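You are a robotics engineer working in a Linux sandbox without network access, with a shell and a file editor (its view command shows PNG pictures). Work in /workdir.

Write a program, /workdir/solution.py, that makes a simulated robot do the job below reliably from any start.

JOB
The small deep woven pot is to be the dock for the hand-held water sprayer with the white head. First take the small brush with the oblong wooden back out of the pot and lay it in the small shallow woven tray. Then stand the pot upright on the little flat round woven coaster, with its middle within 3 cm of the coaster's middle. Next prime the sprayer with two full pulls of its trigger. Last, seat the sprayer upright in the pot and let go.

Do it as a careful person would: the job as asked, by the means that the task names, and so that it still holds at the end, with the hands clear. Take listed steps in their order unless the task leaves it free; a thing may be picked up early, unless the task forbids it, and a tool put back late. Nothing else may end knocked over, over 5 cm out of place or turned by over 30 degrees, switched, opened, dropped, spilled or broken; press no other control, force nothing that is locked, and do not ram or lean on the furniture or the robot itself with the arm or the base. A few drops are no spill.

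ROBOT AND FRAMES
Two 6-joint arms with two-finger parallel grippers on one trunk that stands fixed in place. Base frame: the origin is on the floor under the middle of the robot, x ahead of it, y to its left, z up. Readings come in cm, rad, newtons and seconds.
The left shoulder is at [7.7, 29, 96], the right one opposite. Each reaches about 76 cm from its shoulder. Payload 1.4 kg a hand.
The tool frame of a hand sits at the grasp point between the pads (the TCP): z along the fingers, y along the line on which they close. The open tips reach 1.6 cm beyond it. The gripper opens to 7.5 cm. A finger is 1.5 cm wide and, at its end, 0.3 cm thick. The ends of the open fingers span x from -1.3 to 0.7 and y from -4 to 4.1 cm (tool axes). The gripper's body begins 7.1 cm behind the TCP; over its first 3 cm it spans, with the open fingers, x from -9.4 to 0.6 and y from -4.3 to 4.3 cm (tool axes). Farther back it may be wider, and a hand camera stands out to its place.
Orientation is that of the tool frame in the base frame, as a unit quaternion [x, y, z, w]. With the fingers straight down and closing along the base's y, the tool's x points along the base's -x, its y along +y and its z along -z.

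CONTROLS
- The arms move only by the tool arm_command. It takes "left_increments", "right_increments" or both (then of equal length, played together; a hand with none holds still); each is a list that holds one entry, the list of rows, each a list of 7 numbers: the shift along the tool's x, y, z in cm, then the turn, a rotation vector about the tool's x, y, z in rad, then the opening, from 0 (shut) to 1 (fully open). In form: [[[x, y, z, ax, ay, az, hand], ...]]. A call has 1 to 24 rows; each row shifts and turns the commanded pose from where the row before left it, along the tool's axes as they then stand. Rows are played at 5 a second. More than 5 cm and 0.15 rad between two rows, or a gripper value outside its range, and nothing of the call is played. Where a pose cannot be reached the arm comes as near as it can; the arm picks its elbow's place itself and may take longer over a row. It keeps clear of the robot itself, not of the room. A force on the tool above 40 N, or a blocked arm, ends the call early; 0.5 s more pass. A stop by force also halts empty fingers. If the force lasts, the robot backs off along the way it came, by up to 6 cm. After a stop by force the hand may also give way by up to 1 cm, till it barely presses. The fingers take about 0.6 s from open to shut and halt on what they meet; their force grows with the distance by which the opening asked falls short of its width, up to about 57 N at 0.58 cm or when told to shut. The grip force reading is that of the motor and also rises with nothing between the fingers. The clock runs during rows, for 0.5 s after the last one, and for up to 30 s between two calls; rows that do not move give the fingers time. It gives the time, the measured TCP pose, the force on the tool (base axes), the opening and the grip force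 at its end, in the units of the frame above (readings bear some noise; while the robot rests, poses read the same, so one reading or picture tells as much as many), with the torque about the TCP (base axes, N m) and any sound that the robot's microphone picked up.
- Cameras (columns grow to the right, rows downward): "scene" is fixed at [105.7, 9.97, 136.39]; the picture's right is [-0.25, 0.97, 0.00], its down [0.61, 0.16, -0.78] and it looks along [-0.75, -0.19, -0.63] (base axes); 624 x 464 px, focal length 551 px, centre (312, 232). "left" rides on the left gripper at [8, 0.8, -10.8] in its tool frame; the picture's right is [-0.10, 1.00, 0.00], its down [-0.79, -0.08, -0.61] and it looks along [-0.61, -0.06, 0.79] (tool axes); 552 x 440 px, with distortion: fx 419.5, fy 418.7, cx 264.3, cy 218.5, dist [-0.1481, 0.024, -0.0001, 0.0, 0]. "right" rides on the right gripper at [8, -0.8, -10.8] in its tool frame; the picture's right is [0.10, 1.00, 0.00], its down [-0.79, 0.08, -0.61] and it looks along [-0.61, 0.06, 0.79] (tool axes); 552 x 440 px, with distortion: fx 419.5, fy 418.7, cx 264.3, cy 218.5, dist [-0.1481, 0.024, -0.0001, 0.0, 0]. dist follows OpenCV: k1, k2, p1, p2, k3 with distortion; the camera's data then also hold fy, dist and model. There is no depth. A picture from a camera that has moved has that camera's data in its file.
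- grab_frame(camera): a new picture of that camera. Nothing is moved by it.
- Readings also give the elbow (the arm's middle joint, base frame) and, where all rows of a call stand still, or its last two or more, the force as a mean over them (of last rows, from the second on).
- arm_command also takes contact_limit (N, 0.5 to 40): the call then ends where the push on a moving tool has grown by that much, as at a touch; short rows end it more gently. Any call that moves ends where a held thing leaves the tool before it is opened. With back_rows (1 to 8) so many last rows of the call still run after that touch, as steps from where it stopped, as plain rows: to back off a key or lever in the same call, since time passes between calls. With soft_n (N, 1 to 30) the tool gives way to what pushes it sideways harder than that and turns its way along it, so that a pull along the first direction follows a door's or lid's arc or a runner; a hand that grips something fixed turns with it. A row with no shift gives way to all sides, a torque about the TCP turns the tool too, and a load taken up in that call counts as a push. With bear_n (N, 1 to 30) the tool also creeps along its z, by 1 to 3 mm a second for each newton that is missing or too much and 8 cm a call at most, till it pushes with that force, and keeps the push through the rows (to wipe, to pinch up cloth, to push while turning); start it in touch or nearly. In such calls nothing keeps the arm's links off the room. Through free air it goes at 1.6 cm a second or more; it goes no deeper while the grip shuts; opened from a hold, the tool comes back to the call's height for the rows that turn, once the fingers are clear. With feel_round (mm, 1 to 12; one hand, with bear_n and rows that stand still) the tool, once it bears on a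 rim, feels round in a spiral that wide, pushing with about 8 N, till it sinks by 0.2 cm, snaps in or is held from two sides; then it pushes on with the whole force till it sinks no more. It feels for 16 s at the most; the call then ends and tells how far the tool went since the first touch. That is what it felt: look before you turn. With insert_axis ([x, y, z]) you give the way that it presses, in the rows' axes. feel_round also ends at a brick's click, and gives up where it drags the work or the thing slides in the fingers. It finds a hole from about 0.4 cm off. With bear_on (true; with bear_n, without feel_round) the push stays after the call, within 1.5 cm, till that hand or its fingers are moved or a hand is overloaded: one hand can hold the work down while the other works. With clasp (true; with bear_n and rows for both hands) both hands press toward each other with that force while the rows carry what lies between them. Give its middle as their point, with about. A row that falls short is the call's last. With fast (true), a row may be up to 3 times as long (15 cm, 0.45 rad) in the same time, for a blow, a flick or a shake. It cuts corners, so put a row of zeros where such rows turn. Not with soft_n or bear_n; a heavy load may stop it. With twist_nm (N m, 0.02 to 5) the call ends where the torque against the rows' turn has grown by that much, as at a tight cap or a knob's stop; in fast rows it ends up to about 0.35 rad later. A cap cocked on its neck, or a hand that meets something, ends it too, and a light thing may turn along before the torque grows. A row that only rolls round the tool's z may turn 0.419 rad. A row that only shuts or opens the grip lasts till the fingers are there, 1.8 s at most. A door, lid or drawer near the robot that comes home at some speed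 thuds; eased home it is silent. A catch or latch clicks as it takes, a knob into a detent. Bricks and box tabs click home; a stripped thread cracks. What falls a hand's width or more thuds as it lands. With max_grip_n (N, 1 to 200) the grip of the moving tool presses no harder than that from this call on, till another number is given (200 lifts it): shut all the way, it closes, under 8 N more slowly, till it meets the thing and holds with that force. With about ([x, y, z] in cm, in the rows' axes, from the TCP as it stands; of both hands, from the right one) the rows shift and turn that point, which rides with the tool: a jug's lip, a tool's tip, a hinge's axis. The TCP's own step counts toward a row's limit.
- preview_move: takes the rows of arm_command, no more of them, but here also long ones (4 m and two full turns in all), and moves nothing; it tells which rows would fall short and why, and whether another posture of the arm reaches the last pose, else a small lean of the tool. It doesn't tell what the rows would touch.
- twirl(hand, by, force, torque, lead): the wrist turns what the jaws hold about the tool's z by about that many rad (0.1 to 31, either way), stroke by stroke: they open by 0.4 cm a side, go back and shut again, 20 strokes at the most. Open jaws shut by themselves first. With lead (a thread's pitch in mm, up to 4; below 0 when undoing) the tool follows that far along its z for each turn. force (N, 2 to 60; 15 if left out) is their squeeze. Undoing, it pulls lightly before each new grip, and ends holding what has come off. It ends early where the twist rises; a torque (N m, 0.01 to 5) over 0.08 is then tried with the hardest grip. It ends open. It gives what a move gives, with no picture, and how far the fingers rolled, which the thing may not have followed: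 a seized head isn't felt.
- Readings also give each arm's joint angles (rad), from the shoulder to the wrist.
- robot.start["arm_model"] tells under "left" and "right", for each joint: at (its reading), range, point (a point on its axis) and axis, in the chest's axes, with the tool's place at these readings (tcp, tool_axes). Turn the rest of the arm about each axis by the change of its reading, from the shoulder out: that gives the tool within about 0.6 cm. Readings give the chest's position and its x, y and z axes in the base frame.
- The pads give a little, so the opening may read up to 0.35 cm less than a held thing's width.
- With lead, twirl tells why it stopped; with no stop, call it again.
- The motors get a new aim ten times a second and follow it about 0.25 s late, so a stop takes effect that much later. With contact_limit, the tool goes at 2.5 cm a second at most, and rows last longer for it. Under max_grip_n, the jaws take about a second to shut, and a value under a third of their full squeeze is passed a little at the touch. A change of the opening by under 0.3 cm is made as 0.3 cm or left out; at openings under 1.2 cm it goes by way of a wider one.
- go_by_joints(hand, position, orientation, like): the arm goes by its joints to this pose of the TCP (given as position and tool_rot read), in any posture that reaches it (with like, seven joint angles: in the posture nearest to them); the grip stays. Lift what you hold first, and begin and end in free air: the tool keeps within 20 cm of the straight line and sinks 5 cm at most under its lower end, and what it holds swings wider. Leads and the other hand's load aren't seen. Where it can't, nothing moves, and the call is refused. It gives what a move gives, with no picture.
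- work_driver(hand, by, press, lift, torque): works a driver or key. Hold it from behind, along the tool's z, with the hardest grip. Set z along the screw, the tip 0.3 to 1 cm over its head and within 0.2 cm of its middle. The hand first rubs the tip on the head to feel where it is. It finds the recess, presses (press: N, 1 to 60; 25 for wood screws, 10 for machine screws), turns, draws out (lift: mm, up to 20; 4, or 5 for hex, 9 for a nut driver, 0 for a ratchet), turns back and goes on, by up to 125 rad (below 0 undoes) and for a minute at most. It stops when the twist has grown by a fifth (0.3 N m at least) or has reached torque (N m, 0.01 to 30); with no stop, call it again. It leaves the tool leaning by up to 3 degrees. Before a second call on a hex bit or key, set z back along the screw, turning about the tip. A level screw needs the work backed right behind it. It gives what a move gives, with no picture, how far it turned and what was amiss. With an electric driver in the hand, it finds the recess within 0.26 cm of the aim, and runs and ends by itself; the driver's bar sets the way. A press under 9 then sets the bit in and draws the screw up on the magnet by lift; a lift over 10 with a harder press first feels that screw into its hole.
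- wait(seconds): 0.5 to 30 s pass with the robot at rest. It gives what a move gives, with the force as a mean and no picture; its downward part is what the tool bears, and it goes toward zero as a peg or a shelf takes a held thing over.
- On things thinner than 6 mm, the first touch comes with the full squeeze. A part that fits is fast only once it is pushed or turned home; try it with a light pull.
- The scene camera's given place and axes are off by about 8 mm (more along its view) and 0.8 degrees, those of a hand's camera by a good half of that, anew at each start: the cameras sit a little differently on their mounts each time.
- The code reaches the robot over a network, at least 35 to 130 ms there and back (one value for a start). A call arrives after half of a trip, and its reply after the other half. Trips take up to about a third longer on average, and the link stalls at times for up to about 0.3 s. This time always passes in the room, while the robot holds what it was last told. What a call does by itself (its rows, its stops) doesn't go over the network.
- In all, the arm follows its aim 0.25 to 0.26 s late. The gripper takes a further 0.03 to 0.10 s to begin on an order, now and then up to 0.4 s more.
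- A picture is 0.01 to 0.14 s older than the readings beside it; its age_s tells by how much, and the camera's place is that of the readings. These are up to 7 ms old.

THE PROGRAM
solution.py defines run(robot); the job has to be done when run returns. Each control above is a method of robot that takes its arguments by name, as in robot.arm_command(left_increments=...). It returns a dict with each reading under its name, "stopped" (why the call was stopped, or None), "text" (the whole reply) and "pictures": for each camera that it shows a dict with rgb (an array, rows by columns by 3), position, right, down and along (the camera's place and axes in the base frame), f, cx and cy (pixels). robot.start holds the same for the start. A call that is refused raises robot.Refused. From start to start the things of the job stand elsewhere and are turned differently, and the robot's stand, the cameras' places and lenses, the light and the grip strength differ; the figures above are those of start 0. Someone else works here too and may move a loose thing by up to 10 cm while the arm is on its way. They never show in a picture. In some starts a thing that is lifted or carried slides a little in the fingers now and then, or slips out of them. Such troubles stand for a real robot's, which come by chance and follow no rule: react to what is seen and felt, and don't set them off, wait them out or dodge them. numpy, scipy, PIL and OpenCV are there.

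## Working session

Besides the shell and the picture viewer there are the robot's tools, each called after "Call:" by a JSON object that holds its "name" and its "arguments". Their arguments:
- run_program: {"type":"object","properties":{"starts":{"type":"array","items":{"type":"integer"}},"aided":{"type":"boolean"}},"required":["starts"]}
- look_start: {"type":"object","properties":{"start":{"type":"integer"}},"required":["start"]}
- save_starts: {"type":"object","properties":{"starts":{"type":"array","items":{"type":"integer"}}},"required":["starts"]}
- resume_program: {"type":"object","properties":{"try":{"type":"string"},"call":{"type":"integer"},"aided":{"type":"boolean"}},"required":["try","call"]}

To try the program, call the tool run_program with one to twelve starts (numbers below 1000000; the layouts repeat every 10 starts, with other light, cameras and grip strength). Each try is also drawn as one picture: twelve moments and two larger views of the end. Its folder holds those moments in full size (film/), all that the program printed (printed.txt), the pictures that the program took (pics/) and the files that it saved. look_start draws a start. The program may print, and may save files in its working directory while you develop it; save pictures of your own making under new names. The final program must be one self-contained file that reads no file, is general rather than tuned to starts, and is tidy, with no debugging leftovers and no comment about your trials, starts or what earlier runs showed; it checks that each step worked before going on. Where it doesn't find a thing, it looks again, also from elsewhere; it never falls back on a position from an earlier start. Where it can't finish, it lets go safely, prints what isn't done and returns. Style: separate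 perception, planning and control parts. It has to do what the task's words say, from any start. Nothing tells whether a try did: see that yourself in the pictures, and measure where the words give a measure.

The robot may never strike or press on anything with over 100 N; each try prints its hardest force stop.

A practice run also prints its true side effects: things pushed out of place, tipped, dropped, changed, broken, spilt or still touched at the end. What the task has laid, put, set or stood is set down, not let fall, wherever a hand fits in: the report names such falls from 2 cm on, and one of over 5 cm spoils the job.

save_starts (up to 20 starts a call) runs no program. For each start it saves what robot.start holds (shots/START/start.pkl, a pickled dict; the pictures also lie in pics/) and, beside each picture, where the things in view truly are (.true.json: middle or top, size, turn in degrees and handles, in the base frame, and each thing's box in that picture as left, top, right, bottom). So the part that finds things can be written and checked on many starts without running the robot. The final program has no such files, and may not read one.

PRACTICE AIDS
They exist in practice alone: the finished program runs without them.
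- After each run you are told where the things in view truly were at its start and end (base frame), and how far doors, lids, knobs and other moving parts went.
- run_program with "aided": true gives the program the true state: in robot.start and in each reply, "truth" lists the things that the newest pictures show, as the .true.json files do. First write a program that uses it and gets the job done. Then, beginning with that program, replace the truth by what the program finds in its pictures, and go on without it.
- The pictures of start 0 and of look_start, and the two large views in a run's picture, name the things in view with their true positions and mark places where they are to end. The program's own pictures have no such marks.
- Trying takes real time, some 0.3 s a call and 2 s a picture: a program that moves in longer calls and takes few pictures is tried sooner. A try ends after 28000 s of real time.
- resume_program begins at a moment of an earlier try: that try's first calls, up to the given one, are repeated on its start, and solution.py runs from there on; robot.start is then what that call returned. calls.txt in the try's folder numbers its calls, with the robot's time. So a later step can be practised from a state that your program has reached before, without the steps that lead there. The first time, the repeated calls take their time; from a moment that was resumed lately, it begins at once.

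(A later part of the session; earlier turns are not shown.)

```bash
cd /workdir/dev; cat src/d_world.py
```

```text
class World:
    """Where the things and the hands truly are: one Kalman filter over all pictures.

    Beside the things' poses it keeps the errors of the scene camera, of each hand camera's mount,
    of each arm's joint readings, and a rest of each hand's error that drifts as the arm moves.
    """

    SPREAD = {"scene": [0.9, 0.9, 1.4] + 3 * [0.8 * DEG], "mount": 3 * [0.45] + 3 * [0.45 * DEG],
              "joints": DEG * np.array([1.5, 2.5, 3.5, 5.0, 2.5, 3.5]), "drift": 3 * [0.35] + 3 * [0.7 * DEG],
              "upright": [1, 1, 0.03, 0.004, 0.004, 0.15], "tumbled": [1, 1, 0.3, 0.08, 0.08, 0.15],
              "held": [0.4, 0.15, 0.4, 0.03, 0.07, 0.04]}

    def __init__(self, start):
        keys = [("scene", None), *itertools.product(("mount", "joints", "drift"), HANDS), *SHAPES]
        self.slot = {key: np.arange(6 * i, 6 * i + 6) for i, key in enumerate(keys)}
        self.numbers = np.zeros(6 * len(keys))
        self.covariance = np.diag(np.concatenate([self.SPREAD.get(key[0], np.zeros(6)) for key in keys]) ** 2)
        self.arms = {h: Kinematics(start["arm_model"][h], np.array(start["chest position"])) for h in HANDS}
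        self.anchor, self.held, self.read, self.opening, self.posture, self.mount = {}, {}, {}, {}, {}, {}
        self.parts, self.lost, self.fallen = dict(SHAPES), set(SHAPES), set()
        self.take_readings(start)
        for hand in HANDS:
            self.mount[hand] = inv(self.read[hand]) @ Picture(hand, start["pictures"][hand]).given_pose
            # The joints' errors turn the hand, but before the shoulder they hardly shift the fingertips.
            posture = self.arms[hand].posture(pose(self.arms[hand].base + (28, 0, -8), aimed(0, 0.25)))[0]
            slope = self.slope(lambda numbers: self.hand_error(hand, posture, numbers))
            self.update(slope, Match(np.diag([5.0, 5, 5, 0, 0, 0]), np.zeros(6), 0, 0), np.zeros((6, 6)))

    # ---- the filter ----

    def slope(self, pose_of):
        """How a pose that is a function of the numbers changes with each of them."""
        return six_of(inv(pose_of(self.numbers)) @ pose_of(self.numbers + 1e-5 * np.eye(len(self.numbers)))).T / 1e-5

    def update(self, slope, match, bias):
        """Takes in a measurement with this covariance of its bias, unless it is too far off."""
        spread = np.eye(6) + match.matrix @ (slope @ self.covariance @ slope.T + bias)
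        if match.vector @ np.linalg.solve(spread @ match.matrix + 1e-6 * np.eye(6), match.vector) > 25:
            return False
        gain = self.covariance @ slope.T @ inv(spread)
        self.numbers = self.numbers + gain @ match.vector
        covariance = self.covariance - gain @ match.matrix @ slope @ self.covariance
        self.covariance = (covariance + covariance.T) / 2
        return True

    def loosen(self, key, spread, keep=1.0):
        """Keeps this share of what is known about one slot, and adds this much doubt."""
        slot = self.slot[key]
        self.numbers[slot] *= keep
        self.covariance[slot] *= keep
        self.covariance[:, slot] *= keep
        self.covariance[slot, slot] += np.square(spread) * (1, 1, 1, 1, 1, key not in ROUND or key in self.held.values())

    def own(self, key, numbers):
        return (self.numbers if numbers is None else numbers)[..., self.slot[key]]

    def snapshot(self):
        return self.numbers.copy(), self.covariance.copy(), dict(self.anchor), dict(self.parts)

    def restore(self, snapshot):
        self.numbers, self.covariance, self.anchor, self.parts = snapshot

    # ---- the robot ----

    def take_readings(self, reply):
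        for hand in HANDS:
            self.read[hand] = pose(reply[hand + "_position"], Rotation.from_quat(reply[hand + "_tool_rot"]).as_matrix())
            self.opening[hand] = reply[hand + "_opening"]
            posture = self.arms[hand].posture(self.read[hand])[0]
            change = np.linalg.norm(posture - self.posture.get(hand, posture))
            keep = np.exp(-change / 1.5 - min(change, 0.03))
            self.posture[hand] = posture
            self.loosen(("drift", hand), np.sqrt(1 - keep ** 2) * np.array(self.SPREAD["drift"]), keep)

    def hand_error(self, hand, posture, numbers=None):
        """Takes the tool frame as it is read in this posture to the true one."""
        arm = self.arms[hand]
        return (inv(arm.tool(posture)) @ arm.tool(posture + self.own(("joints", hand), numbers))
                @ nudge(self.own(("drift", hand), numbers)))

    def tool(self, hand, numbers=None):
        return self.read[hand] @ self.hand_error(hand, self.posture[hand], numbers)

    def as_read(self, hand, tools):
        """What the readings are with the hand truly at these poses."""
        posture = self.arms[hand].posture(tools)[0] - self.own(("joints", hand), None)
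        return tools @ inv(self.hand_error(hand, posture))

    def balls(self, hand, posture, opening):
        return self.arms[hand].balls(posture + self.own(("joints", hand), None), opening)

    def lens(self, hand, numbers=None):
        """The hand camera in the tool frame."""
        return self.mount[hand] @ nudge(self.own(("mount", hand), numbers))

    def eye(self, picture, numbers=None):
        if picture.camera == "scene":
            return picture.given_pose @ nudge(self.own(("scene", None), numbers))
        return self.tool(picture.camera, numbers) @ self.lens(picture.camera, numbers)

    # ---- the things ----

    def standing(self):
        """The things that have been found and are in no hand."""
        return [name for name in SHAPES if name in self.anchor and name not in self.held.values()]

    def place(self, name, numbers=None):
        step = nudge(self.own(name, numbers))
        for hand, load in self.held.items():
            if load == name:
                return self.tool(hand, numbers) @ step @ self.anchor[name]
        return self.anchor[name] @ step

    def base_of(self, name):
        """The thing that this one stands in or on, if any."""
        bases = [base for base in RESTS_ON.get(name, ()) if base in self.standing()]
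        return next((base for base in bases if gap(self.place(name), self.place(base)) < 6), None)

    def grounded(self, name, places):
        """These poses of a thing, raised or lowered until it rests on the table or on a base."""
        floor = TABLE_Z
        for base in set(RESTS_ON.get(name, ())) & set(self.standing()):
            floor = np.where(gap(places, self.place(base)) < 6, self.place(base)[2, 3] + FLOOR, floor)
        lowest = (places[..., 2, :3] @ POINTS[name].T).min(-1) + places[..., 2, 3]
        return shifted(places, (floor - lowest)[..., None] * UP)

    def expect(self, name, place, spread=1.0):
        """A thing rests about here, give or take so many cm."""
        upright = lean_of(place) < 10 * DEG
        if upright:
            place = pose(place[:3, 3], turn("z", yaw_of(place)))
        self.anchor[name] = self.grounded(name, place)
        doubt = np.array(self.SPREAD["upright" if upright else "tumbled"])
        self.loosen(name, doubt * (spread, spread, 1, 1, 1, 1), keep=0.0)

    def take(self, hand, name, tool_in_thing):
        self.held[hand], self.anchor[name] = name, inv(tool_in_thing)
        self.loosen(name, self.SPREAD["held"], keep=0.0)
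        self.fallen.discard(name)

    def slide(self, hand):
        """The load has slid down between the fingers, at most to the ground."""
        name = self.held[hand]
        place = self.place(name)
        drop = np.clip((place - self.grounded(name, place))[2, 3], 0, 3.5)
        self.anchor[name] = inv(self.tool(hand)) @ shifted(place, -drop * UP)
        self.loosen(name, 3 * np.array(self.SPREAD["held"]), keep=0.0)

    def lose(self, name):
        """It is no longer known where a thing is, or whether it is upright."""
        self.lost.add(name)
        self.fallen.add(name)

    def release(self, hand):
        name = self.held[hand]
        place = self.place(name)
        del self.held[hand]
        self.expect(name, pose(place[:3, 3], turn("z", yaw_of(place))))


class Eyes:
    """Takes pictures and brings the world up to date with them."""

    ORDER = ("sprayer", "tray", "pot", "coaster", "brush")
    AREA = ((24, 86), (-46, 46))

    def __init__(self, robot, world):
        self.robot, self.world = robot, world
        self.finger_views = dict.fromkeys(HANDS, 0)

    def look(self, *cameras):
        return self.study([Picture(c, self.robot.grab_frame(camera=c)["pictures"][c]) for c in cameras])

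    def study(self, pictures):
        """Tells for each thing which cameras saw it.

        Lost things are sought anew. So are, with the scene camera's help, things that are missing
        from their place, and bases whose place is hidden: they may have been moved meanwhile.
        """
        world, seen, missed = self.world, {name: set() for name in SHAPES}, set()
        names = [name for name in SHAPES if name not in world.lost]
        for name in world.held.values():
            world.loosen(name, 0.5 * np.array(world.SPREAD["held"]))
        for picture in pictures:
            camera = picture.camera
            if camera in HANDS and camera not in world.held and self.finger_views[camera] < 3:
                self.finger_views[camera] += self.see_fingers(picture)
            matches = {name: self.track(picture, name) for name in names}
            if camera in HANDS and not any(matches.values()) and any(seen[n] and matches[n] is False for n in names):
                world.loosen(("drift", camera), 3 * np.array(world.SPREAD["drift"]))
                matches.update({name: self.track(picture, name) for name in names if seen[name]})
            for name, match in matches.items():
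                if match:
                    seen[name].add(camera)
                elif (match is False or name in ROUND) and name in world.standing() and pictures[0].camera == "scene":
                    missed.add(name)
        for name in self.ORDER:
            if name in world.lost or (name in missed and not seen[name]):
                seen[name] = self.relocate(pictures, name)
        return seen

    # ---- what a picture can show ----

    def hidden(self, picture, name):
        """Pixels in which the robot or another thing may hide this thing."""
        world, eye = self.world, self.world.eye(picture)
        to_camera, mask = inv(eye), np.zeros(picture.rgb.shape[:2], np.uint8)
        own = apply(world.place(name), SHAPES[name][0].points) if name in world.anchor else np.array([[999, 0, TABLE_Z]])
        distance = np.linalg.norm(own - eye[:3, 3], axis=1).max()
        for hand in HANDS:
            if hand == picture.camera:
                mask |= self.own_fingers(picture)
                continue
            centres, radii = world.balls(hand, world.posture[hand], world.opening[hand])
            for centre, radius in zip(apply(to_camera, centres), radii):
                if 6 < centre[2] < distance + 3 and np.abs(centre[:2]).max() < centre[2]:
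                    pixel = tuple(int(v) for v in picture.project(centre))
                    cv2.circle(mask, pixel, int((radius + 0.5) * picture.scale(centre)), 1, -1)
        for other in world.anchor.keys() - {name}:
            points, place = apply(world.place(other), POINTS[other]), to_camera @ world.place(other)
            alike = SHAPES[other][0].cue == SHAPES[name][0].cue
            before = (points[:, 2].max() > own[:, 2].min()
                      and gap(eye, world.place(other)) < np.linalg.norm((own - eye[:3, 3])[:, :2], axis=1).max() + 3)
            if (alike or before) and not (other == "coaster" and name in world.anchor and world.base_of(name) == other):
                cover = picture.cover([apply(place, part.points) for part in SHAPES[other]])
                if (name, other) == ("brush", "pot"):
                    cover &= 1 - picture.cover([apply(place, lathe((POT_RADIUS - 0.5, POT_HEIGHT)))])
                mask |= cv2.dilate(cover, disc(0.8 * picture.scale(place[:3, 3])))
        return mask

    def own_fingers(self, picture):
        solids = [finger(side, self.world.opening[picture.camera], whole=True) for side in (-1, 1)]
        solids.append(box((-9.4, 0.8), (-7, 7), (-7.0, -7.6)))
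        return cv2.dilate(picture.cover([apply(inv(self.world.lens(picture.camera)), s) for s in solids]), disc(9))

    def sighting(self, picture, name, parts):
        world = self.world
        near = world.place(name) if name in world.anchor else pose((*np.mean(self.AREA, 1), TABLE_Z))
        return Sighting(picture, parts, self.hidden(picture, name), inv(world.eye(picture)) @ near)

    # ---- following what is known ----

    def measure(self, sighting, place_of, least_share, bias):
        """Fits a shape near its believed pose and, if it matches, takes that into the filter."""
        world = self.world
        slope = world.slope(lambda numbers: place_of(numbers) @ pose(sighting.middle))
        bias = np.diag(np.square(bias * np.array([1, 1, 0.7, 0.15, 0.15, 0.15])))
        match = sighting.fit(place_of(world.numbers), slope @ world.covariance @ slope.T + bias)
        return bool(match and match.count >= 14 and match.share >= least_share and world.update(slope, match, bias)) and match

    def see_fingers(self, picture):
        """Finds how a camera sits on its mount, from the ends of the open fingers."""
        def place_of(numbers):
            return inv(self.world.lens(picture.camera, numbers))

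        parts = [Part("dark", finger(side, self.world.opening[picture.camera])) for side in (-1, 1)]
        parts.append(Part(None, box((-3, 1), (-6, 6), (-0.45, -0.7))))
        return bool(self.measure(Sighting(picture, parts, 0, place_of(None)), place_of, 0.75, 0.02))

    def track(self, picture, name):
        """A match if the picture shows a thing where it is believed, False if not; None if it can't tell."""
        def place_of(numbers):
            return inv(self.world.eye(picture, numbers)) @ self.world.place(name, numbers)

        place, sighting = place_of(None), self.sighting(picture, name, self.world.parts[name])
        _, shown = sighting.score(place)
        if shown < 0.2:
            return None
        self.world.loosen(name, 0.05 * np.array(self.world.SPREAD["upright"]))
        return self.measure(sighting, place_of, 0.6, 0.05 + 2 / sighting.scale(place)) or (False if shown > 0.4 else None)

    # ---- finding what is not ----

    def misfit(self, name, places):
        """By how many cm a brush in these poses would be in a wall, or lean on nothing."""
        if name != "brush":
            return 0
        core = apply(places, box(np.linspace(-3.1, 3.1, 7), (0,), (1.7,)))
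        room = np.min([clearance(core, other, self.world.place(other)).min(-1)
                       for other in self.world.standing() if other != name], axis=0) - 1.7
        return (np.where(lean_of(places) > 10 * DEG, np.abs(room), -room) - 0.35).clip(0, 3)

    def search(self, views, name, attitude):
        """The score and the pose with which a thing in this attitude matches some pictures best."""
        def best(places, count, test, checked=False):
            score = sum(test(sighting, to_camera @ places) for sighting, to_camera in views)
            score = score - checked * 0.3 * self.misfit(name, places)
            order = np.argsort(-score, kind="stable")[:count]
            return places[order], score[order[0]]

        def contrast(sighting, places, parts=None):
            return next(sighting.score(places, parts))

        world, upright, step = self.world, lean_of(attitude) < DEG, 1.0 if name in ROUND else 0.6
        anywhere = name in world.lost and name != "brush" and upright
        radius = 4 if name == "brush" and name not in world.fallen else 14
        spans = self.AREA if anywhere else [(c - radius, c + radius) for c in world.place(name)[:2, 3]]
        spots = np.stack(np.meshgrid(*(np.arange(a, b, step) for a, b in spans), 0), -1).reshape(-1, 3)
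        resting = pose(-(attitude @ views[0][0].middle) * (1, 1, 0), attitude)
        places, _ = best(world.grounded(name, pose(spots) @ resting), 200 if name == "brush" else 3000, Sighting.fill)
        if name == "sprayer":
            places, _ = best(places, 80, lambda *view: contrast(*view, parts=1))
        if name not in ROUND:
            spins = pose(rotation=turn("z", np.arange(0, 360, 10) * DEG))
            places = (places[:, None] @ inv(resting) @ spins @ resting).reshape(-1, 4, 4)
        doubt = step * np.array([0.6, 0.6, 0, 0, 0.15 * (not upright), 0.1 * (name not in ROUND)])
        for share in (1, 0.5):
            places, _ = best(places, 10, contrast, checked=True)
            places = views[0][0].stepped(places[:, None], share * doubt * SCATTER[::12])
            places = world.grounded(name, places.reshape(-1, 4, 4))
        places, score = best(places, 1, contrast, checked=True)
        return score * (1 if upright else 0.93), places[0]

    def confirm(self, pictures, name, place, parts):
        """The matches of the cameras that show a thing so; one has to be clear, and most must agree."""
        self.world.parts[name] = parts
        self.world.expect(name, place, 3.0)
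        matches = {picture.camera: self.track(picture, name) for picture in pictures}
        seen = {camera: match for camera, match in matches.items() if match}
        needed = 20 + 6 * sum(bool(part.cue) for part in parts)
        clear = any(match.share > 0.72 and match.count > needed for match in seen.values())
        return seen if clear and sum(match is False for match in matches.values()) <= len(seen) else {}

    def relocate(self, pictures, name):
        """Seeks a thing anew, in every attitude that it may have; tells which cameras show it."""
        world = self.world
        if name == "brush" and name not in world.anchor:
            if "pot" in world.lost:
                return set()
            world.expect(name, world.place("pot"))
        contents = {other: (world.place(other) - world.place(name))[:3, 3]
                    for other in world.standing() if world.base_of(other) == name}
        found = []
        for parts, lean in (name in world.fallen and FALLS.get(name)) or [(world.parts[name], 0)]:
            views = [(self.sighting(picture, name, parts), inv(world.eye(picture))) for picture in pictures]
            score, place = self.search(views, name, turn("y", lean))
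            before = world.snapshot()
            seen = self.confirm(pictures, name, place, parts)
            if seen:
                found.append((score + sum(match.share - 0.55 for match in seen.values()), set(seen), world.snapshot()))
            world.restore(before)
        if not found:
            return set()
        _, seen, state = max(found, key=lambda option: option[0])
        world.restore(state)
        world.lost.discard(name)
        for other, offset in contents.items():
            world.expect(other, pose(world.place(name)[:3, 3] + offset, world.place(other)[:3, :3]))
        return seen
```

```bash
cd /workdir/dev; cat src/e_kin.py src/f_plan.py
```

```text
# ======================================================================================
# Planning
# ======================================================================================

class Kinematics:
    """Closed-form model of one arm, measured off the robot's own arm model.

    A posture holds the arm's bearing, its shoulder, elbow and wrist angles, and the hand's
    swing and roll.
    """

    # Balls (x, y, z, radius) in the tool frame that enclose a finger, and the hand behind it.
    FINGER = ((0, 0.1, 1.2, 0.45), (-0.1, 0.3, -0.7, 0.6), (-1.5, 0.3, -0.7, 0.6), (-0.2, 0.6, -2.8, 0.8),
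              (-1.7, 0.6, -2.8, 0.8), (-3.2, 0.6, -2.8, 0.8), (-0.7, 1.0, -5.2, 1.4), (-4.5, 1.0, -5.2, 1.4))
    HAND = np.array([(x, y, -8.8, 2.6) for x in (-1.0, -4.4, -7.6) for y in (-4.4, 0, 4.4)]
                    + [(-4.4, 0, z, 3.6) for z in (-12.5, -16, -19.5)]
                    + [(1.5, 0, -12.3, 1.5), (5.0, 0, -12.1, 1.5), (8.7, 0.7, -11.8, 1.4), (8.7, -0.7, -11.8, 1.4)])

    def __init__(self, model, chest):
        joints = [i for i, axis in enumerate(model["axis"]) if np.any(axis)]
        at, ranges, point, axis = (np.array(model[key])[joints] for key in ("at", "range", "point", "axis"))
        ahead = np.cross(axis[1], UP)
        wrist = point[5] + axis[5] * ((point[4] - point[5]) @ axis[5])
        chain = np.array([complex(p[2], (p - point[0]) @ ahead) for p in (*point[1:4], wrist)])
        self.base = np.array([*point[0][:2], 0]) + chest
        self.shoulder, self.links = chain[0], np.abs(np.diff(chain))
        self.wrist = np.array(model["tool_axes"]) @ (wrist - model["tcp"])
        self.straight = at[2] - np.diff(np.angle(np.diff(chain)))[0]
        half = np.diff(ranges)[:, 0] / 2
        self.limits = np.array([(-1.6, 1.6), ranges[1], (self.straight, ranges[2, 1]), ranges[3],
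                                (-half[4], half[4]), (-half[5], half[5])])

    def bearing(self, place):
        return np.arctan2(place[..., 1, 3] - self.base[1], place[..., 0, 3] - self.base[0])

    def joints(self, posture):
        """Shoulder, elbow and the two wrist points."""
        slopes = np.cumsum(posture[..., 1:4], -1) - (0, self.straight, 0)
        chain = np.cumsum(self.links * np.exp(1j * slopes), -1)
        chain = self.shoulder + np.concatenate([0 * chain[..., :1], chain], -1)
        bearing = posture[..., :1]
        return self.base + np.stack([chain.imag * np.cos(bearing), chain.imag * np.sin(bearing), chain.real], -1)

    def tool(self, posture):
        rotation = (turn("z", posture[..., 0]) @ turn("y", posture[..., 1:4].sum(-1))
                    @ turn("x", posture[..., 4]) @ turn("z", posture[..., 5]))
        return pose(self.joints(posture)[..., 3, :] - rotation @ self.wrist, rotation)

    def posture(self, tool):
        """The posture for a tool pose, and its slack: about how many cm are left to any limit."""
        wrist = apply(tool, self.wrist[None])[..., 0, :] - self.base
        bearing = np.arctan2(wrist[..., 1], wrist[..., 0])
        m = turn("z", -bearing) @ tool[..., :3, :3]
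        slope = wrapped(np.arctan2(m[..., 0, 2], m[..., 2, 2]) - 2) + 2
        upper, fore, last = self.links
        span = (wrist[..., 2] + 1j * np.hypot(wrist[..., 0], wrist[..., 1])
                - self.shoulder - last * np.exp(1j * slope))
        bend = np.arccos(np.clip((np.abs(span) ** 2 - upper ** 2 - fore ** 2) / (2 * upper * fore), -1, 1))
        lean = np.angle(span) - np.angle(upper + fore * np.exp(1j * bend))
        posture = np.stack([bearing, lean, bend + self.straight, slope - lean - bend - self.straight,
                            -np.arcsin(np.clip(m[..., 1, 2], -1, 1)), np.arctan2(m[..., 1, 0], m[..., 1, 1])], -1)
        room = 15 * np.minimum(posture - self.limits[:, 0], self.limits[:, 1] - posture)
        return posture, np.minimum(room.min(-1), upper + fore - np.abs(span))

    def balls(self, posture, opening):
        """Centres and radii of balls that enclose fingers, hand and arm, in this order."""
        fingers = [(x, side * (opening / 2 + y), z, radius) for side in (-1, 1) for x, y, z, radius in self.FINGER]
        hand = np.vstack([fingers, self.HAND])
        joints = self.joints(posture)
        shares = np.array([0, 0.25, 0.5, 0.75])[:, None, None]
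        arm = joints[..., None, :3, :] * (1 - shares) + joints[..., None, 1:, :] * shares
        arm = arm.reshape(posture.shape[:-1] + (12, 3))
        return (np.concatenate([apply(self.tool(posture), hand[:, :3]), arm], -2),
                np.concatenate([hand[:, 3], np.full(12, 4.2)]))


def aimed(azimuth, tilt):
    """Orientation of a tool with a level closing axis; the tilt counts from straight down."""
    return turn("z", azimuth) @ turn("y", -tilt) @ np.diag([-1.0, 1.0, -1.0])


# How a thing is taken, in the thing's frame: the tool as it comes, and once the thing has settled
# between the pads; the way out; the opening to come with; the openings that tell of a good hold;
# how awkward the grip is; the force that the fingers are limited to.
Grip = namedtuple("Grip", "tool held way opening widths cost force", defaults=[200])


def way_out(tool, upward):
    way = upward * UP - tool[:3, 2]
    return way / np.linalg.norm(way)


def brush_grips():
    """Across the wooden back, with the wedge of the fingers about upright."""
    for azimuth, tilt, lean in itertools.product((0, 180), range(-50, 71, 10), range(-24, 25, 8)):
        held = pose(2.5 * UP, aimed(azimuth * DEG, tilt * DEG))
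        tool = pose(2.5 * UP, turn("x", lean * DEG) @ held[:3, :3])
        yield Grip(tool, held, way_out(tool, 1.2), 6.0, (2.6, 4.4), (lean / 10) ** 2 + ((tilt - 26) / 15) ** 2)


def pot_grips():
    """A pinch of the wall, with one finger inside."""
    for azimuth, side, tilt in itertools.product(range(0, 360, 15), (-1, 1), (25, 35, 45, 53, 60)):
        tool = pose(rotation=turn("z", azimuth * DEG)) @ pose((0.4, side * 5.8, 4.9), aimed(0, tilt * DEG))
        yield Grip(tool, tool, way_out(tool, 0.5), 4.4, (THINNEST, 1.8), ((tilt - 35) / 15) ** 2)


def sprayer_grips():
    """Low on the collar, clear of the trigger; the tail of the head is above the fingers or between them."""
    for azimuth, tilt in itertools.product(range(-80, 81, 10), (50, 62, 75, 82, 90)):
        if tilt >= 82 or abs(azimuth) <= 10:
            way = -np.array([np.cos(azimuth * DEG), np.sin(azimuth * DEG), 0])
            tool = pose(14.85 * UP + 0.35 * way, aimed(azimuth * DEG, tilt * DEG))
            opening = 6.5 if abs(azimuth) <= 40 else 4.9
            yield Grip(tool, tool, way, opening, (2.9, 4.1), (azimuth / 25) ** 2 + ((tilt - 88) / 12) ** 2, 25)


def trigger_grips():
    """From the side: one finger behind the collar, the other before the trigger."""
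    for side, tilt in itertools.product((-1, 1), (78, 84, 90)):
        tool = pose((1.4, -0.4 * side, 14.95), aimed(side * np.pi / 2, tilt * DEG))
        yield Grip(tool, tool, np.array([0, -side, 0]), FULL_OPENING, (3.8, 6.5), ((tilt - 88) / 8) ** 2, 22)


GRIPS = {"brush": list(brush_grips()), "pot": list(pot_grips()), "sprayer": list(sprayer_grips()),
         "trigger": list(trigger_grips())}
STAND_OFF = 9.0
Choice = namedtuple("Choice", "cost hand grip")


class Planner:
    """Chooses hands, grips and ways by reach and by the room left to everything else."""

    HALF_WIDTH = 54                             # of the space that the arms keep to
    MIDDLE = np.array([50.0, 0.0, TABLE_Z])     # of the space that both hands reach
    TRUNK = (17.5, 87.3)                        # front and top of the plate on which the arms stand

    def __init__(self, world):
        self.world = world
        self.tried = []         # (hand, tool pose) of the grips that did not work out, and of views

    # ---- room and reach ----

    def room(self, hand, postures, opening, taken=None, other_posture=None):
        """Least distance from the arm to anything.

        The fingers may meet a thing that is to be taken, and come close to what that rests on.
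        """
        world, other = self.world, other_hand(hand)
        centres, radii = world.balls(hand, postures, opening)
        is_finger = np.arange(len(radii)) < 2 * len(Kinematics.FINGER)
        room = np.minimum(centres[..., 2] - TABLE_Z + 2.5 * is_finger, self.HALF_WIDTH - np.abs(centres[..., 1]))
        room = np.minimum(room, (centres[..., ::2] - self.TRUNK).max(-1))
        # Things that are not part of the job may stand to either side of those that are.
        sides = [world.place(name)[1, 3] for name in world.standing()] + [-26, 26]
        inside = np.minimum(centres[..., 1] - min(sides), max(sides) - centres[..., 1]) + 14
        room = np.minimum(room, np.maximum(inside, centres[..., 2] - TABLE_Z - 11))
        for name in world.standing():
            distance = clearance(centres, name, world.place(name)) - radii
            if name == taken:
                distance = distance + 99 * is_finger
            elif name in RESTS_ON.get(taken, ()):
                distance = np.where(is_finger, 2 * distance + 1.5, distance)
            room = np.minimum(room, distance + radii)
        posture = world.posture[other] if other_posture is None else other_posture
        for centre, radius in list(zip(*world.balls(other, posture, FULL_OPENING)))[::2]:
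            room = np.minimum(room, np.linalg.norm(centres - centre, axis=-1) - radius - 3)
        return (room - radii).min(-1)

    def posture(self, hand, tools):
        return self.world.arms[hand].posture(self.world.as_read(hand, tools))

    def cost(self, hand, tools, opening, taken):
        """How bad each set of tool poses (the last axis) is, with the other hand at rest."""
        postures, slack = self.posture(hand, tools)
        cost, reached = np.full(slack.shape[:-1], np.inf), slack.min(-1) > 0
        if reached.any():
            rest = self.posture(other_hand(hand), self.rest(other_hand(hand), self.MIDDLE))[0]
            room = self.room(hand, postures[reached], opening, taken, rest).min(-1)
            cost[reached] = (1.5 * (2.5 - slack[reached].min(-1)).clip(0) ** 2 + (3.5 - room).clip(0) ** 2
                             + 0.4 * (postures[reached][..., 4:] ** 2).sum(-1).mean(-1) + np.where(room > 0, 0, np.inf))
        return cost

    # ---- grips and goals ----

    def rest(self, hand, watched):
        """A pose out of the other hand's way, with this point in its camera's view."""
        base = self.world.arms[hand].base
        position = np.array([base[0] + 24, 1.15 * base[1], TABLE_Z + 25])
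        ahead = (watched - position)[:2]
        tilt = np.arctan2(np.linalg.norm(ahead) + 12, position[2] + 6 - watched[2]) - 26 * DEG
        azimuth = np.arctan2(ahead[1], ahead[0])
        return pose(position, aimed(np.clip(azimuth, -60 * DEG, 60 * DEG), np.clip(tilt, 10 * DEG, 45 * DEG)))

    def overhead(self, spot):
        """The hand and the pose with which a camera looks down on a spot, each time from elsewhere."""
        options = []
        for hand in HANDS:
            azimuths = self.world.arms[hand].bearing(pose(spot)) + DEG * np.array([-35, 0, 35])
            azimuths, tilts, distances = box(azimuths, DEG * np.arange(-20, 41, 10), (25, 29)).T
            spots_seen = apply(self.world.lens(hand), distances[:, None] * (0, -0.18, 1))
            tools = pose(spot, aimed(azimuths, tilts)) @ pose(-spots_seen)
            costs = self.cost(hand, tools[:, None], FULL_OPENING, None) + 6 * tilts + self.worn(hand, tools)
            options.append((costs.min(), hand, tools[np.argmin(costs)]))
        cost, hand, tool = min(options, key=lambda option: option[0])
        if np.isinf(cost):
            raise Setback("no camera can look down on that spot")
        self.tried.append((hand, tool))
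        return hand, tool

    def worn(self, hand, tools):
        """The cost of poses for being like those that were tried before."""
        return sum(4 * np.exp(-(way_length(tool, tools, 12) / 6) ** 2) for h, tool in self.tried if h == hand)

    def reach_cost(self, hand, name, place, grips, lift):
        """The cost of coming to each grip on a thing at each of these places, and of lifting it."""
        tools = place[..., None, :, :] @ np.array([grip.tool for grip in grips])
        ways = (place[..., None, :3, :3] @ np.array([grip.way for grip in grips])[..., None])[..., 0]
        keys = [shifted(tools, distance * ways) for distance in (0, 2, 4.5, STAND_OFF)] + [shifted(tools, lift * UP)]
        return self.cost(hand, np.stack(keys, -3), grips[0].opening, name)

    def choices(self, name, grips, lift=0.0):
        """All ways to grip a thing where it is, best first; grips like those that failed come later."""
        place, result = self.world.place(name), []
        tools = place @ np.array([grip.tool for grip in grips])
        for hand in HANDS:
            costs = self.reach_cost(hand, name, place, grips, lift) + [grip.cost for grip in grips]
            costs += self.worn(hand, tools)
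            result += [Choice(cost, hand, grip) for cost, grip in zip(costs, grips) if np.isfinite(cost)]
        return sorted(result, key=lambda choice: choice.cost)

    def goals(self, name, base):
        """Poses in which a thing may be put down on a base, and their costs."""
        middle = self.world.place(base)[:3, 3] + FLOOR * UP
        offsets = np.vstack([(0, 0, 0), lathe(*[(r, 0) for r in {"pot": (0.8, 1.6)}.get(name, (0.6,))], sides=8)])
        turns = np.arange(-150, 151, 10) * DEG
        places = pose((middle + offsets)[:, None], turn("z", yaw_of(self.world.place(name)) + turns))
        return places.reshape(-1, 4, 4), (2.5 * (offsets ** 2).sum(1)[:, None] + 0.6 * turns ** 2).ravel()

    def parking(self, name):
        """Poses in which a thing stands free on the table, handy for what comes next, and their costs."""
        world = self.world
        spots = self.MIDDLE + box(np.arange(-12, 13, 4), np.arange(-20, 21, 4), (0,))
        room = np.min([clearance(spots, other, world.place(other), solid=True) for other in world.standing()], axis=0)
        places = pose(spots[room > 10][:, None], turn("z", np.arange(0, 360, 30) * DEG)).reshape(-1, 4, 4)
        costs = 0.15 * gap(places, pose(self.MIDDLE))
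        if name == "sprayer":
            costs += np.min([self.reach_cost(h, name, places, GRIPS["trigger"], 0).min(-1) for h in HANDS], axis=0).clip(0, 20)
        return places, costs

    def best_goal(self, hand, name, grip, goals):
        places, costs = goals
        costs = costs + self.reach_cost(hand, name, places, [grip._replace(tool=grip.held)], self.lift(name))[:, 0]
        return costs.min(initial=np.inf), places[np.argmin(costs)] if len(costs) else None

    def lift(self, name):
        return POT_HEIGHT + 2 if "pot" in RESTS_ON[name] else 3.0

    def transfer(self, name, goals):
        """The hand and grip with which a thing is best taken to one of these goals, if there are any."""
        best = None
        for choice in self.choices(name, GRIPS[name], self.lift(name)):
            if best is None or choice.cost < best.cost:
                cost = choice.cost + self.best_goal(choice.hand, name, choice.grip, goals)[0]
                if cost < (best.cost if best else np.inf):
                    best = choice._replace(cost=cost)
        return best

    # ---- ways ----

    def transit(self, hand, tool):
        """Tool poses that take an empty hand to a pose by its joints, clear of everything."""
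        world, arm = self.world, self.world.arms[hand]

        def detours(end):
            back = -np.array([np.cos(arm.bearing(end)), np.sin(arm.bearing(end)), 0])
            shifts = np.array([up * UP + inward * back for up, inward in ((8, 0), (16, 5), (5, 10), (14, 18))])
            postures = self.posture(hand, shifted(end, shifts))[0].clip(*(arm.limits + (0.1, -0.1)).T)
            return [[]] + [[posture] for posture in postures]

        start, goal, best = world.posture[hand], self.posture(hand, tool)[0], (np.inf,)
        middles = ([], [self.posture(hand, self.rest(hand, self.MIDDLE))[0]])
        for middle, leave, arrive in itertools.product(middles, detours(world.tool(hand)), detours(tool)):
            knots = np.array([start, *leave, *middle, *arrive, goal])
            way = np.r_[0, np.cumsum(np.linalg.norm(np.diff(knots, axis=0) * (45, 45, 30, 20, 15, 10), axis=1))]
            if way[-1] / 100 < best[0]:
                samples = np.linspace(0, way[-1], int(way[-1] / 2.5) + 2)
                postures = np.stack([np.interp(samples, way, column) for column in knots.T], -1)
                room = self.room(hand, postures, FULL_OPENING)
                wanted = np.minimum(room[0] + 0.15 * samples, room[-1] + 0.15 * samples[::-1]).clip(None, 5)
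                lack = (wanted - room).max()
                best = min(best, (way[-1] / 100 + lack, lack, postures), key=lambda option: option[0])
        if best[1] > 3.5:
            raise Setback("there is no free way for the arm")
        return list(arm.tool(best[2][1:]) @ world.hand_error(hand, best[2][1:]))

    def heights(self, name, places):
        """How far each pose of a load on its way has to be raised to clear the table and all things."""
        lifts = np.arange(-8, 26, 0.5)
        points = apply(places, POINTS[name][::3] if len(POINTS[name]) > 60 else POINTS[name])
        points = points + lifts[:, None, None, None] * UP
        free = points[..., 2].min(-1) > TABLE_Z + FLOOR + 2
        for other in self.world.standing():
            room = clearance(points, other, self.world.place(other), solid=True).min(-1)
            ends = room[lifts == 0][0, [0, -1]]
            free &= room > min([2.2, *ends[ends > 0.7] - 0.2])
        return lifts[len(lifts) - np.argmin(np.vstack([free[::-1], 0 * free[:1]]), axis=0).clip(1)]

    def carry(self, hand, goal):
        """Tool poses that take the load straight up, and then over and down to just above a goal."""
        world, name = self.world, self.world.held[hand]
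        start, end = world.tool(hand), goal @ inv(world.place(name)) @ world.tool(hand)
        shares = np.linspace(0, 1, int(way_length(start, end, 8) / 1.5) + 6)[:, None]
        across = np.cross(UP, (end - start)[:3, 3])
        rotations = start[:3, :3] @ rotation_of(shares * vector_of(start[:3, :3].T @ end[:3, :3]))
        best = (np.inf, None)
        for bow in (0, -0.2, 0.2, -0.45, 0.45, -0.8, 0.8):
            if 2 * abs(bow) + 0.3 * (max(start[2, 3], end[2, 3]) - TABLE_Z) > best[0]:
                break
            spots = start[:3, 3] + shares * (end - start)[:3, 3] + bow * 2 * shares * (1 - shares) * across
            needed = spots[:, 2] + self.heights(name, pose(spots, rotations) @ inv(end) @ goal)
            for extra, steep in itertools.product((0, 4, 10), (True, False)):
                heights = needed + extra * (4 * shares * (1 - shares))[:, 0] ** 0.5
                heights = np.maximum.accumulate(heights[::-1])[::-1] if steep else heights
                spots[:, 2] = (heights - 1.5 * np.linalg.norm(spots[:, None, :2] - spots[:, :2], axis=-1)).max(1)
                postures, slack = self.posture(hand, pose(spots, rotations))
                room = self.room(hand, postures, world.opening[hand]).min()
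                cost = (0.3 * (spots[:, 2].max() - TABLE_Z) + 2 * abs(bow) + (not steep)
                        + max(0, 3 - room) ** 2 + max(0, 1 - slack.min()) ** 2)
                if room > 0 and slack.min() > -1.5 and cost < best[0]:
                    best = (cost, list(pose(spots, rotations)))
        if best[1] is None:
            raise Setback(f"there is no free way for the {name}")
        return best[1]
```

```bash
cd /workdir/dev; cat src/g_control.py
```

```text
# ======================================================================================
# Control
# ======================================================================================

class Hands:
    """Moves the arms. Goals are true poses; the hands' errors are taken off here.

    The joints are soft, so every call starts from the measured posture, and the command has to be
    ahead of that: by the play that friction leaves each joint, and by the sag under a load.
    """

    ROW_TURN = 0.12
    PLAY = DEG * np.array([0.2, 0.62, 0.45, 0.42, 0.32, 0.3])       # the shoulder's at a reach of 50 cm
    STIFFNESS = np.array([8000, 8000, 8000, 1000, 1000, 1000])      # N cm per rad

    def __init__(self, robot, world):
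        self.robot, self.world = robot, world
        self.asked = dict.fromkeys(HANDS, 1.0)
        self.sag, self.play = dict.fromkeys(HANDS, np.zeros(6)), dict.fromkeys(HANDS, np.zeros(6))
        self.widths = {}        # for a hand with a load: the openings that tell of a good hold
        self.heard = ""

    def command(self, hand):
        """The pose that the hand is told to hold."""
        return self.world.arms[hand].tool(self.world.posture[hand] + self.sag[hand] + self.play[hand])

    def send(self, hand, commands, play, **options):
        """Plays one row for each of these commanded poses; tells whether the arm went all the way."""
        world = self.world
        rows = [[*six_of(inv(last) @ command).tolist(), self.asked[hand]]
                for last, command in itertools.pairwise([self.command(hand), *commands])]
        reply = self.robot.arm_command(**{hand + "_increments": [rows]}, **options)
        world.take_readings(reply)
        self.heard, short = str(reply.get("heard", "")), "out of reach" in reply["text"]
        self.play[hand] = np.zeros(6) if reply["stopped"] else play
        if hand not in world.held or reply["stopped"]:
            self.sag[hand] = np.zeros(6)
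        elif not short:
            self.sag[hand] = world.arms[hand].posture(commands[-1])[0] - world.posture[hand] - play
        if hand in self.widths and not (self.holds(hand) and reply[hand + "_finger_force"] > 10):
            del self.widths[hand]
            raise Setback(f"the {world.held[hand]} has slipped")
        if reply["stopped"] and not (hand in self.widths and "blocked" in reply["stopped"]):
            raise Setback(f"the {hand} arm was {reply['stopped']}")
        return not (short or reply["stopped"])

    def holds(self, hand):
        return self.widths[hand][0] < self.world.opening[hand] < self.widths[hand][1]

    def divided(self, start, ends, step):
        """Poses along straight lines through the ends, at most a row apart."""
        poses = []
        for end in ends:
            count = int(way_length(start, end, step / self.ROW_TURN) / step) + 1
            spin = vector_of(start[:3, :3].T @ end[:3, :3])
            poses += [pose((start + share * (end - start))[:3, 3], start[:3, :3] @ rotation_of(share * spin))
                      for share in np.arange(1, count + 1) / count]
            start = end
        return poses

    def advance(self, hand, reads, step, weight=0.0):
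        """One call through these poses as they are to be read, taking up the play and a new weight."""
        arm, last, play, commands = self.world.arms[hand], self.world.posture[hand], self.play[hand], []
        levers = (arm.tool(last + 1e-4 * np.eye(6)) - arm.tool(last))[:, 2, 3] / 1e-4
        sag = self.sag[hand] + weight * levers / self.STIFFNESS
        for read in reads:
            posture = arm.posture(read)[0]
            most = self.PLAY * (1, gap(read, pose(arm.base)) / 50, 1, 1, 1, 1)
            play, last = np.clip(play + 4 * (posture - last), -most, most), posture
            commands.append(arm.tool(posture + sag + play))
        return self.send(hand, self.divided(self.command(hand), commands, step)[:24], play)

    def follow(self, hand, tools, step, per_call=18):
        """Goes through these poses by at most this many cm a row; tells whether the arm went all the way."""
        way = self.divided(self.world.read[hand], self.world.as_read(hand, np.array(tools)), step)
        return all(self.advance(hand, way[i:i + per_call], 1.1 * step) for i in range(0, len(way), per_call))

    def miss(self, hand, tool, height_counts=1.0):
        now = self.world.tool(hand)
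        return way_length(now, shifted(tool, (1 - height_counts) * (now - tool)[2, 3] * UP), 12)

    def settle(self, hand, tool, within, step=1.5, tries=3, height_counts=0.6):
        """Goes to a pose, and makes up for what the soft joints leave undone."""
        for _ in range(tries):
            if self.miss(hand, tool, height_counts) > within:
                self.follow(hand, [tool], step)

    def set_opening(self, hand, opening, rows=2, force=200):
        """Opens or shuts the fingers, anew if they are stopped, and gives the opening that they come to."""
        self.asked[hand] = float(opening / FULL_OPENING)
        try:
            self.send(hand, rows * [self.command(hand)], self.play[hand], max_grip_n=force)
        except Setback:
            self.send(hand, rows * [self.command(hand)], self.play[hand], max_grip_n=force)
        return self.world.opening[hand]

    def take_weight(self, hand, weight):
        """Lifts a load clear of the ground, so that the hand stays level while the weight comes on it."""
        start = self.world.read[hand]
        self.advance(hand, [shifted(start, height * UP) for height in (0.7, 1.6, 2.5)], 1.3, weight)

    def touch_down(self, hand, depth):
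        """Lowers the load until it stands, and lets the ground take its weight over."""
        lowest = self.world.tool(hand)[2, 3] - depth
        for _ in range(int(depth / 0.4) + 1):
            before = self.world.tool(hand)
            self.follow(hand, [shifted(before, -0.7 * UP)], 0.4)
            if not lowest < self.world.tool(hand)[2, 3] < before[2, 3] - 0.2:
                break
        self.send(hand, self.divided(self.command(hand), [self.world.read[hand]], 0.8)[:24], np.zeros(6))


class Skills:
    """Looking, taking and putting down, each with its own checks."""

    SWEEP = ((55, 0), (42, -22), (42, 22), (68, -22), (68, 22))

    def __init__(self, robot):
        self.robot, self.world = robot, World(robot.start)
        self.eyes, self.planner = Eyes(robot, self.world), Planner(self.world)
        self.hands = Hands(robot, self.world)
        self.exits = {}         # for a hand that is among the things: its way out
        self.grip = None        # with which that hand works
        self.origin = None      # where its load was taken from
        self.loose = set()      # things that were taken and have not been put down as planned

    # ---- looking ----

    def go(self, hand, tool):
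        for _ in range(3):
            if self.hands.follow(hand, self.planner.transit(hand, tool), 4.0):
                return
            self.hands.follow(hand, [shifted(self.world.tool(hand), 3 * UP)], 1.5)
        raise Setback(f"the {hand} arm falls short")

    def watch(self, hand, point):
        tool = self.planner.rest(hand, point)
        if self.hands.miss(hand, tool) > 3:
            self.go(hand, tool)

    def look_down_on(self, name):
        """Brings a camera over the spot where a thing has fallen."""
        spot = self.world.place(name)[:3, 3]
        hand, tool = self.planner.overhead(spot)
        self.watch(other_hand(hand), spot)
        self.go(hand, tool)

    def find(self, *names):
        """Makes sure that these things have just been seen, if need be from other places."""
        world, idle = self.world, [hand for hand in HANDS if hand not in self.exits]
        for name in set(names) & set(FALLS) & world.lost & set(world.standing()):
            with self.tolerance(f"Looking down on the {name}"):
                self.look_down_on(name)
        seen = self.eyes.look("scene", *(HANDS if world.lost & set(names) else ()))
        missing = [name for name in names if not seen[name]]
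        near = [world.place(name)[:3, 3] for name in missing if name in world.anchor]
        for count, spot in enumerate(near + [np.array([x, y, TABLE_Z]) for x, y in self.SWEEP]):
            if not missing:
                return
            for name in missing * (count == len(near)):
                world.lose(name)
            for hand in idle:
                self.watch(hand, spot)
            seen = self.eyes.look("scene", *HANDS)
            missing = [name for name in missing if not seen[name]]
        if missing:
            raise Setback("can't find the " + " or the ".join(missing))

    # ---- taking ----

    def reach(self, hand, name, grip, within):
        """Brings the open fingers round a thing; the hand's own camera has to see it on the way."""
        world, hands, planned = self.world, self.hands, self.world.place(name)

        def aim(distance):
            return world.place(name) @ shifted(grip.tool, distance * grip.way)

        self.watch(other_hand(hand), planned[:3, 3])
        self.go(hand, aim(STAND_OFF))
        hands.set_opening(hand, grip.opening)
        self.exits[hand], self.grip = [aim(STAND_OFF)], grip
        views = 0
        for distance in (STAND_OFF, 5.5, 3.2):
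            hands.settle(hand, aim(distance), 0.5, tries=2)
            seen = distance < STAND_OFF and hand in self.eyes.look(hand)[name]
            seen = seen or hand in self.eyes.look("scene", hand)[name]
            views += seen
            if way_length(planned, world.place(name), 12) > 4:
                raise Setback(f"the {name} is not where it was")
            if not seen and (views < 2 if distance < 5 else distance < STAND_OFF and not views):
                world.lose(name)
                raise Setback(f"the {hand} camera does not show the {name}")
        hands.settle(hand, aim(3.2), within)
        hands.settle(hand, aim(0), within, step=0.8)
        self.exits[hand] = [aim(STAND_OFF / 2), aim(STAND_OFF)]
        if hands.miss(hand, aim(0), 0.6) > within + 0.7:
            raise Setback(f"the fingers do not get round the {name}")

    def leave(self, hand):
        """Opens the fingers and draws them back from among the things."""
        if hand in self.exits:
            if self.hands.asked[hand] < self.grip.opening / FULL_OPENING:
                self.hands.set_opening(hand, self.grip.opening, rows=4)
            self.hands.follow(hand, self.exits.pop(hand), 1.0, per_call=3)

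    def pick(self, hand, name, grip):
        world = self.world
        self.planner.tried.append((hand, world.place(name) @ grip.tool))
        self.reach(hand, name, grip, 0.4)
        hold = grip.held.copy()
        hold[2, 3] = (inv(world.place(name)) @ world.tool(hand))[2, 3]
        self.grip, self.origin = grip._replace(held=hold), world.place(name)
        if not grip.widths[0] < self.hands.set_opening(hand, 0, force=grip.force) < grip.widths[1]:
            world.lose(name)
            raise Setback(f"the fingers missed the {name}")
        self.planner.tried.pop()
        world.take(hand, name, hold)
        self.hands.widths[hand] = grip.widths
        self.loose.add(name)
        lifted = shifted(world.tool(hand), self.planner.lift(name) * UP)
        self.hands.take_weight(hand, WEIGHT[name])
        self.hands.settle(hand, lifted, 1.5, step=1.8, tries=1)

    # ---- putting down ----

    def put(self, hand, goals_now):
        """Carries the load over the best of its goals, looks where that is now, and sets it down."""
        world, hands, name = self.world, self.hands, self.world.held[hand]
        for _ in range(4):
            goals = goals_now()
            cost, goal = self.planner.best_goal(hand, name, self.grip, goals)
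            if np.isinf(cost):
                raise Setback(f"the {name} can't be put down there")
            way = self.planner.carry(hand, goal)
            hands.follow(hand, way, 1.8, per_call=5)
            self.eyes.look("scene", hand, other_hand(hand))
            shift = (goals_now()[0][0] - goals[0][0])[:3, 3]
            if np.linalg.norm(shift) < 1.5 and gap(way[-1], world.tool(hand)) < 2.5:
                break
        else:
            raise Setback(f"the {name} does not get to its place")
        tool = shifted(goal, shift) @ inv(world.place(name)) @ world.tool(hand)
        hands.settle(hand, shifted(tool, (way[-1] - tool)[2, 3] * UP), 0.4, height_counts=0.2)
        if gap(tool, world.tool(hand)) > 1.5:
            raise Setback(f"the {name} does not get over its place")
        hands.follow(hand, [shifted(tool, 1.2 * UP)], 1.0)
        hands.follow(hand, [shifted(tool, 0.5 * UP)], 0.8)
        hands.touch_down(hand, 2.5)
        self.loose.discard(name)
        self.release(hand)

    def release(self, hand):
        """Lets the load go. Fingers that hold it farther up first sink, so that it can't hang on them."""
        world, name, tool = self.world, self.world.held[hand], self.world.tool(hand)
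        way = world.place(name)[:3, :3] @ self.grip.way
        world.release(hand)
        excess = (tool - world.place(name) @ self.grip.tool)[2, 3]
        if self.hands.widths.pop(hand, None) and 1 < excess < 6:
            tool = shifted(tool, -excess * UP)
        self.exits[hand] = [tool, shifted(tool, STAND_OFF * way)]
        self.leave(hand)

    def still_holds(self, hand):
        """Tells whether the load is in the fingers; after a slip they may have caught it farther up."""
        world, hands = self.world, self.hands
        if hand in world.held and hand not in hands.widths and world.opening[hand] > THINNEST:
            width = hands.set_opening(hand, 0, rows=4, force=self.grip.force)
            if width > THINNEST:
                hands.widths[hand] = (width / 2, width + 1)
                world.slide(hand)
                self.grip = self.grip._replace(held=inv(world.place(world.held[hand])) @ world.tool(hand))
        return hand in hands.widths

    def set_aside(self, hand):
        """Frees a hand after a setback: what it still holds is put down, where it came from if possible."""
        world, name = self.world, self.world.held[hand]
        back = self.origin[None], np.zeros(1)
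        for goals in (back, self.planner.parking(name)):
            if self.still_holds(hand) and gap(world.place(name), self.origin) > 2:
                with self.tolerance(f"Putting the {name} aside"):
                    self.eyes.look("scene", *HANDS)
                    self.put(hand, lambda: goals)
        if self.still_holds(hand):
            with self.tolerance(f"Setting the {name} down"):
                self.hands.touch_down(hand, world.place(name)[2, 3] - TABLE_Z + 3)
        if hand in world.held:
            world.lose(name)
            self.release(hand)

    @contextlib.contextmanager
    def tolerance(self, doing):
        try:
            yield
        except (Setback, self.robot.Refused) as trouble:
            print(f"{doing}: {trouble}")

    def let_go(self):
        """Empties the hands and draws them back; each gets a second try."""
        for hand in 2 * HANDS:
            with self.tolerance("Letting go"):
                if hand in self.world.held:
                    self.set_aside(hand)
                self.leave(hand)

    def withdraw(self):
        for hand in HANDS:
            with self.tolerance("Withdrawing"):
                self.watch(hand, self.planner.MIDDLE)


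# ======================================================================================
# The job
# ======================================================================================

# Whether a step is done, its words, the things that have to be seen for it, and how it is done.
Step = namedtuple("Step", "done text things action")


class Job(Skills):
    """Does whichever step is the first that the pictures do not show as done."""

    ROUNDS = 18
    ON_TARGET = {"brush": 3.8, "pot": 2.4, "sprayer": 2.5}      # cm from the base's middle

    def __init__(self, robot):
        super().__init__(robot)
        self.pulls = 0

    def run(self):
        for cameras in (["scene"], HANDS):
            self.eyes.study([Picture(camera, self.robot.start["pictures"][camera]) for camera in cameras])
        for _ in range(self.ROUNDS):
            step = self.steps_left()[0]
            with self.tolerance(f"Trying to {step.text}"):
                if not step.action:
                    self.withdraw()
                self.find(*step.things)
                if step.text != self.steps_left()[0].text:
                    continue
                if not step.action:
                    print("The job is done.")
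                    return
                step.action()
            self.let_go()
        self.withdraw()
        print("Not done: " + "; ".join(step.text for step in self.steps_left()))

    def rests(self, name, base):
        world = self.world
        return (not world.lost & {name, base} and name not in self.loose and lean_of(world.place(name)) < 10 * DEG
                and gap(world.place(name), world.place(base)) < self.ON_TARGET[name])

    def steps_left(self):
        def placing(text, name, base):
            covered = base == "coaster" and not self.world.lost & {name, base} and self.world.base_of(name) == base
            return Step(self.rests(name, base), text, [name] + [base] * (not covered), lambda: self.bring(name, base))

        steps = [placing("lay the brush in the tray", "brush", "tray"),
                 placing("stand the pot on the coaster", "pot", "coaster"),
                 Step(self.pulls >= 2, "prime the sprayer", ["sprayer"], self.prime),
                 placing("seat the sprayer in the pot", "sprayer", "pot"),
                 Step(False, "check the result", ["tray", "brush", "pot", "sprayer"], None)]
        return [step for step in steps if not step.done]

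    def move(self, name, goals_now):
        """Takes a thing to one of its goals; tells whether a hand can do that."""
        choice = self.planner.transfer(name, goals_now())
        if choice:
            self.pick(choice.hand, name, choice.grip)
            self.put(choice.hand, goals_now)
            self.eyes.look(choice.hand)
            self.find(name)
        return bool(choice)

    def park(self, name):
        goals = self.planner.parking(name)
        if not self.move(name, lambda: goals):
            self.world.lose(name)
            raise Setback(f"no hand can take the {name}")

    def bring(self, name, base):
        world = self.world
        if name == "pot" and "sprayer" in world.anchor and world.base_of("sprayer") == "pot":
            self.park("sprayer")
        elif not self.move(name, lambda: self.planner.goals(name, base)):
            self.park(name)

    def prime(self):
        world = self.world
        choices = self.planner.choices("sprayer", GRIPS["trigger"])
        if not choices:
            return self.park("sprayer")
        _, hand, grip = choices[0]
        self.planner.tried.append((hand, world.place("sprayer") @ grip.tool))
        self.reach(hand, "sprayer", grip, 0.25)
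        while self.pulls < 2:
            width = self.hands.set_opening(hand, 0, rows=8, force=grip.force)
            pulled = "click" in self.hands.heard and grip.widths[0] < width < grip.widths[1]
            self.pulls += pulled
            self.hands.set_opening(hand, FULL_OPENING, rows=8)
            # A pull walks the sprayer toward its nozzle; the fingers follow, to leave it standing free.
            world.expect("sprayer", world.place("sprayer") @ pose((0.45, 0, 0)))
            self.hands.follow(hand, [world.place("sprayer") @ grip.tool], 0.8)
            self.exits[hand] = [world.place("sprayer") @ shifted(grip.tool, STAND_OFF * grip.way)]
            if not pulled:
                raise Setback("the trigger was not pulled all the way")
        self.planner.tried.pop()


def run(robot):
    Job(robot).run()
```

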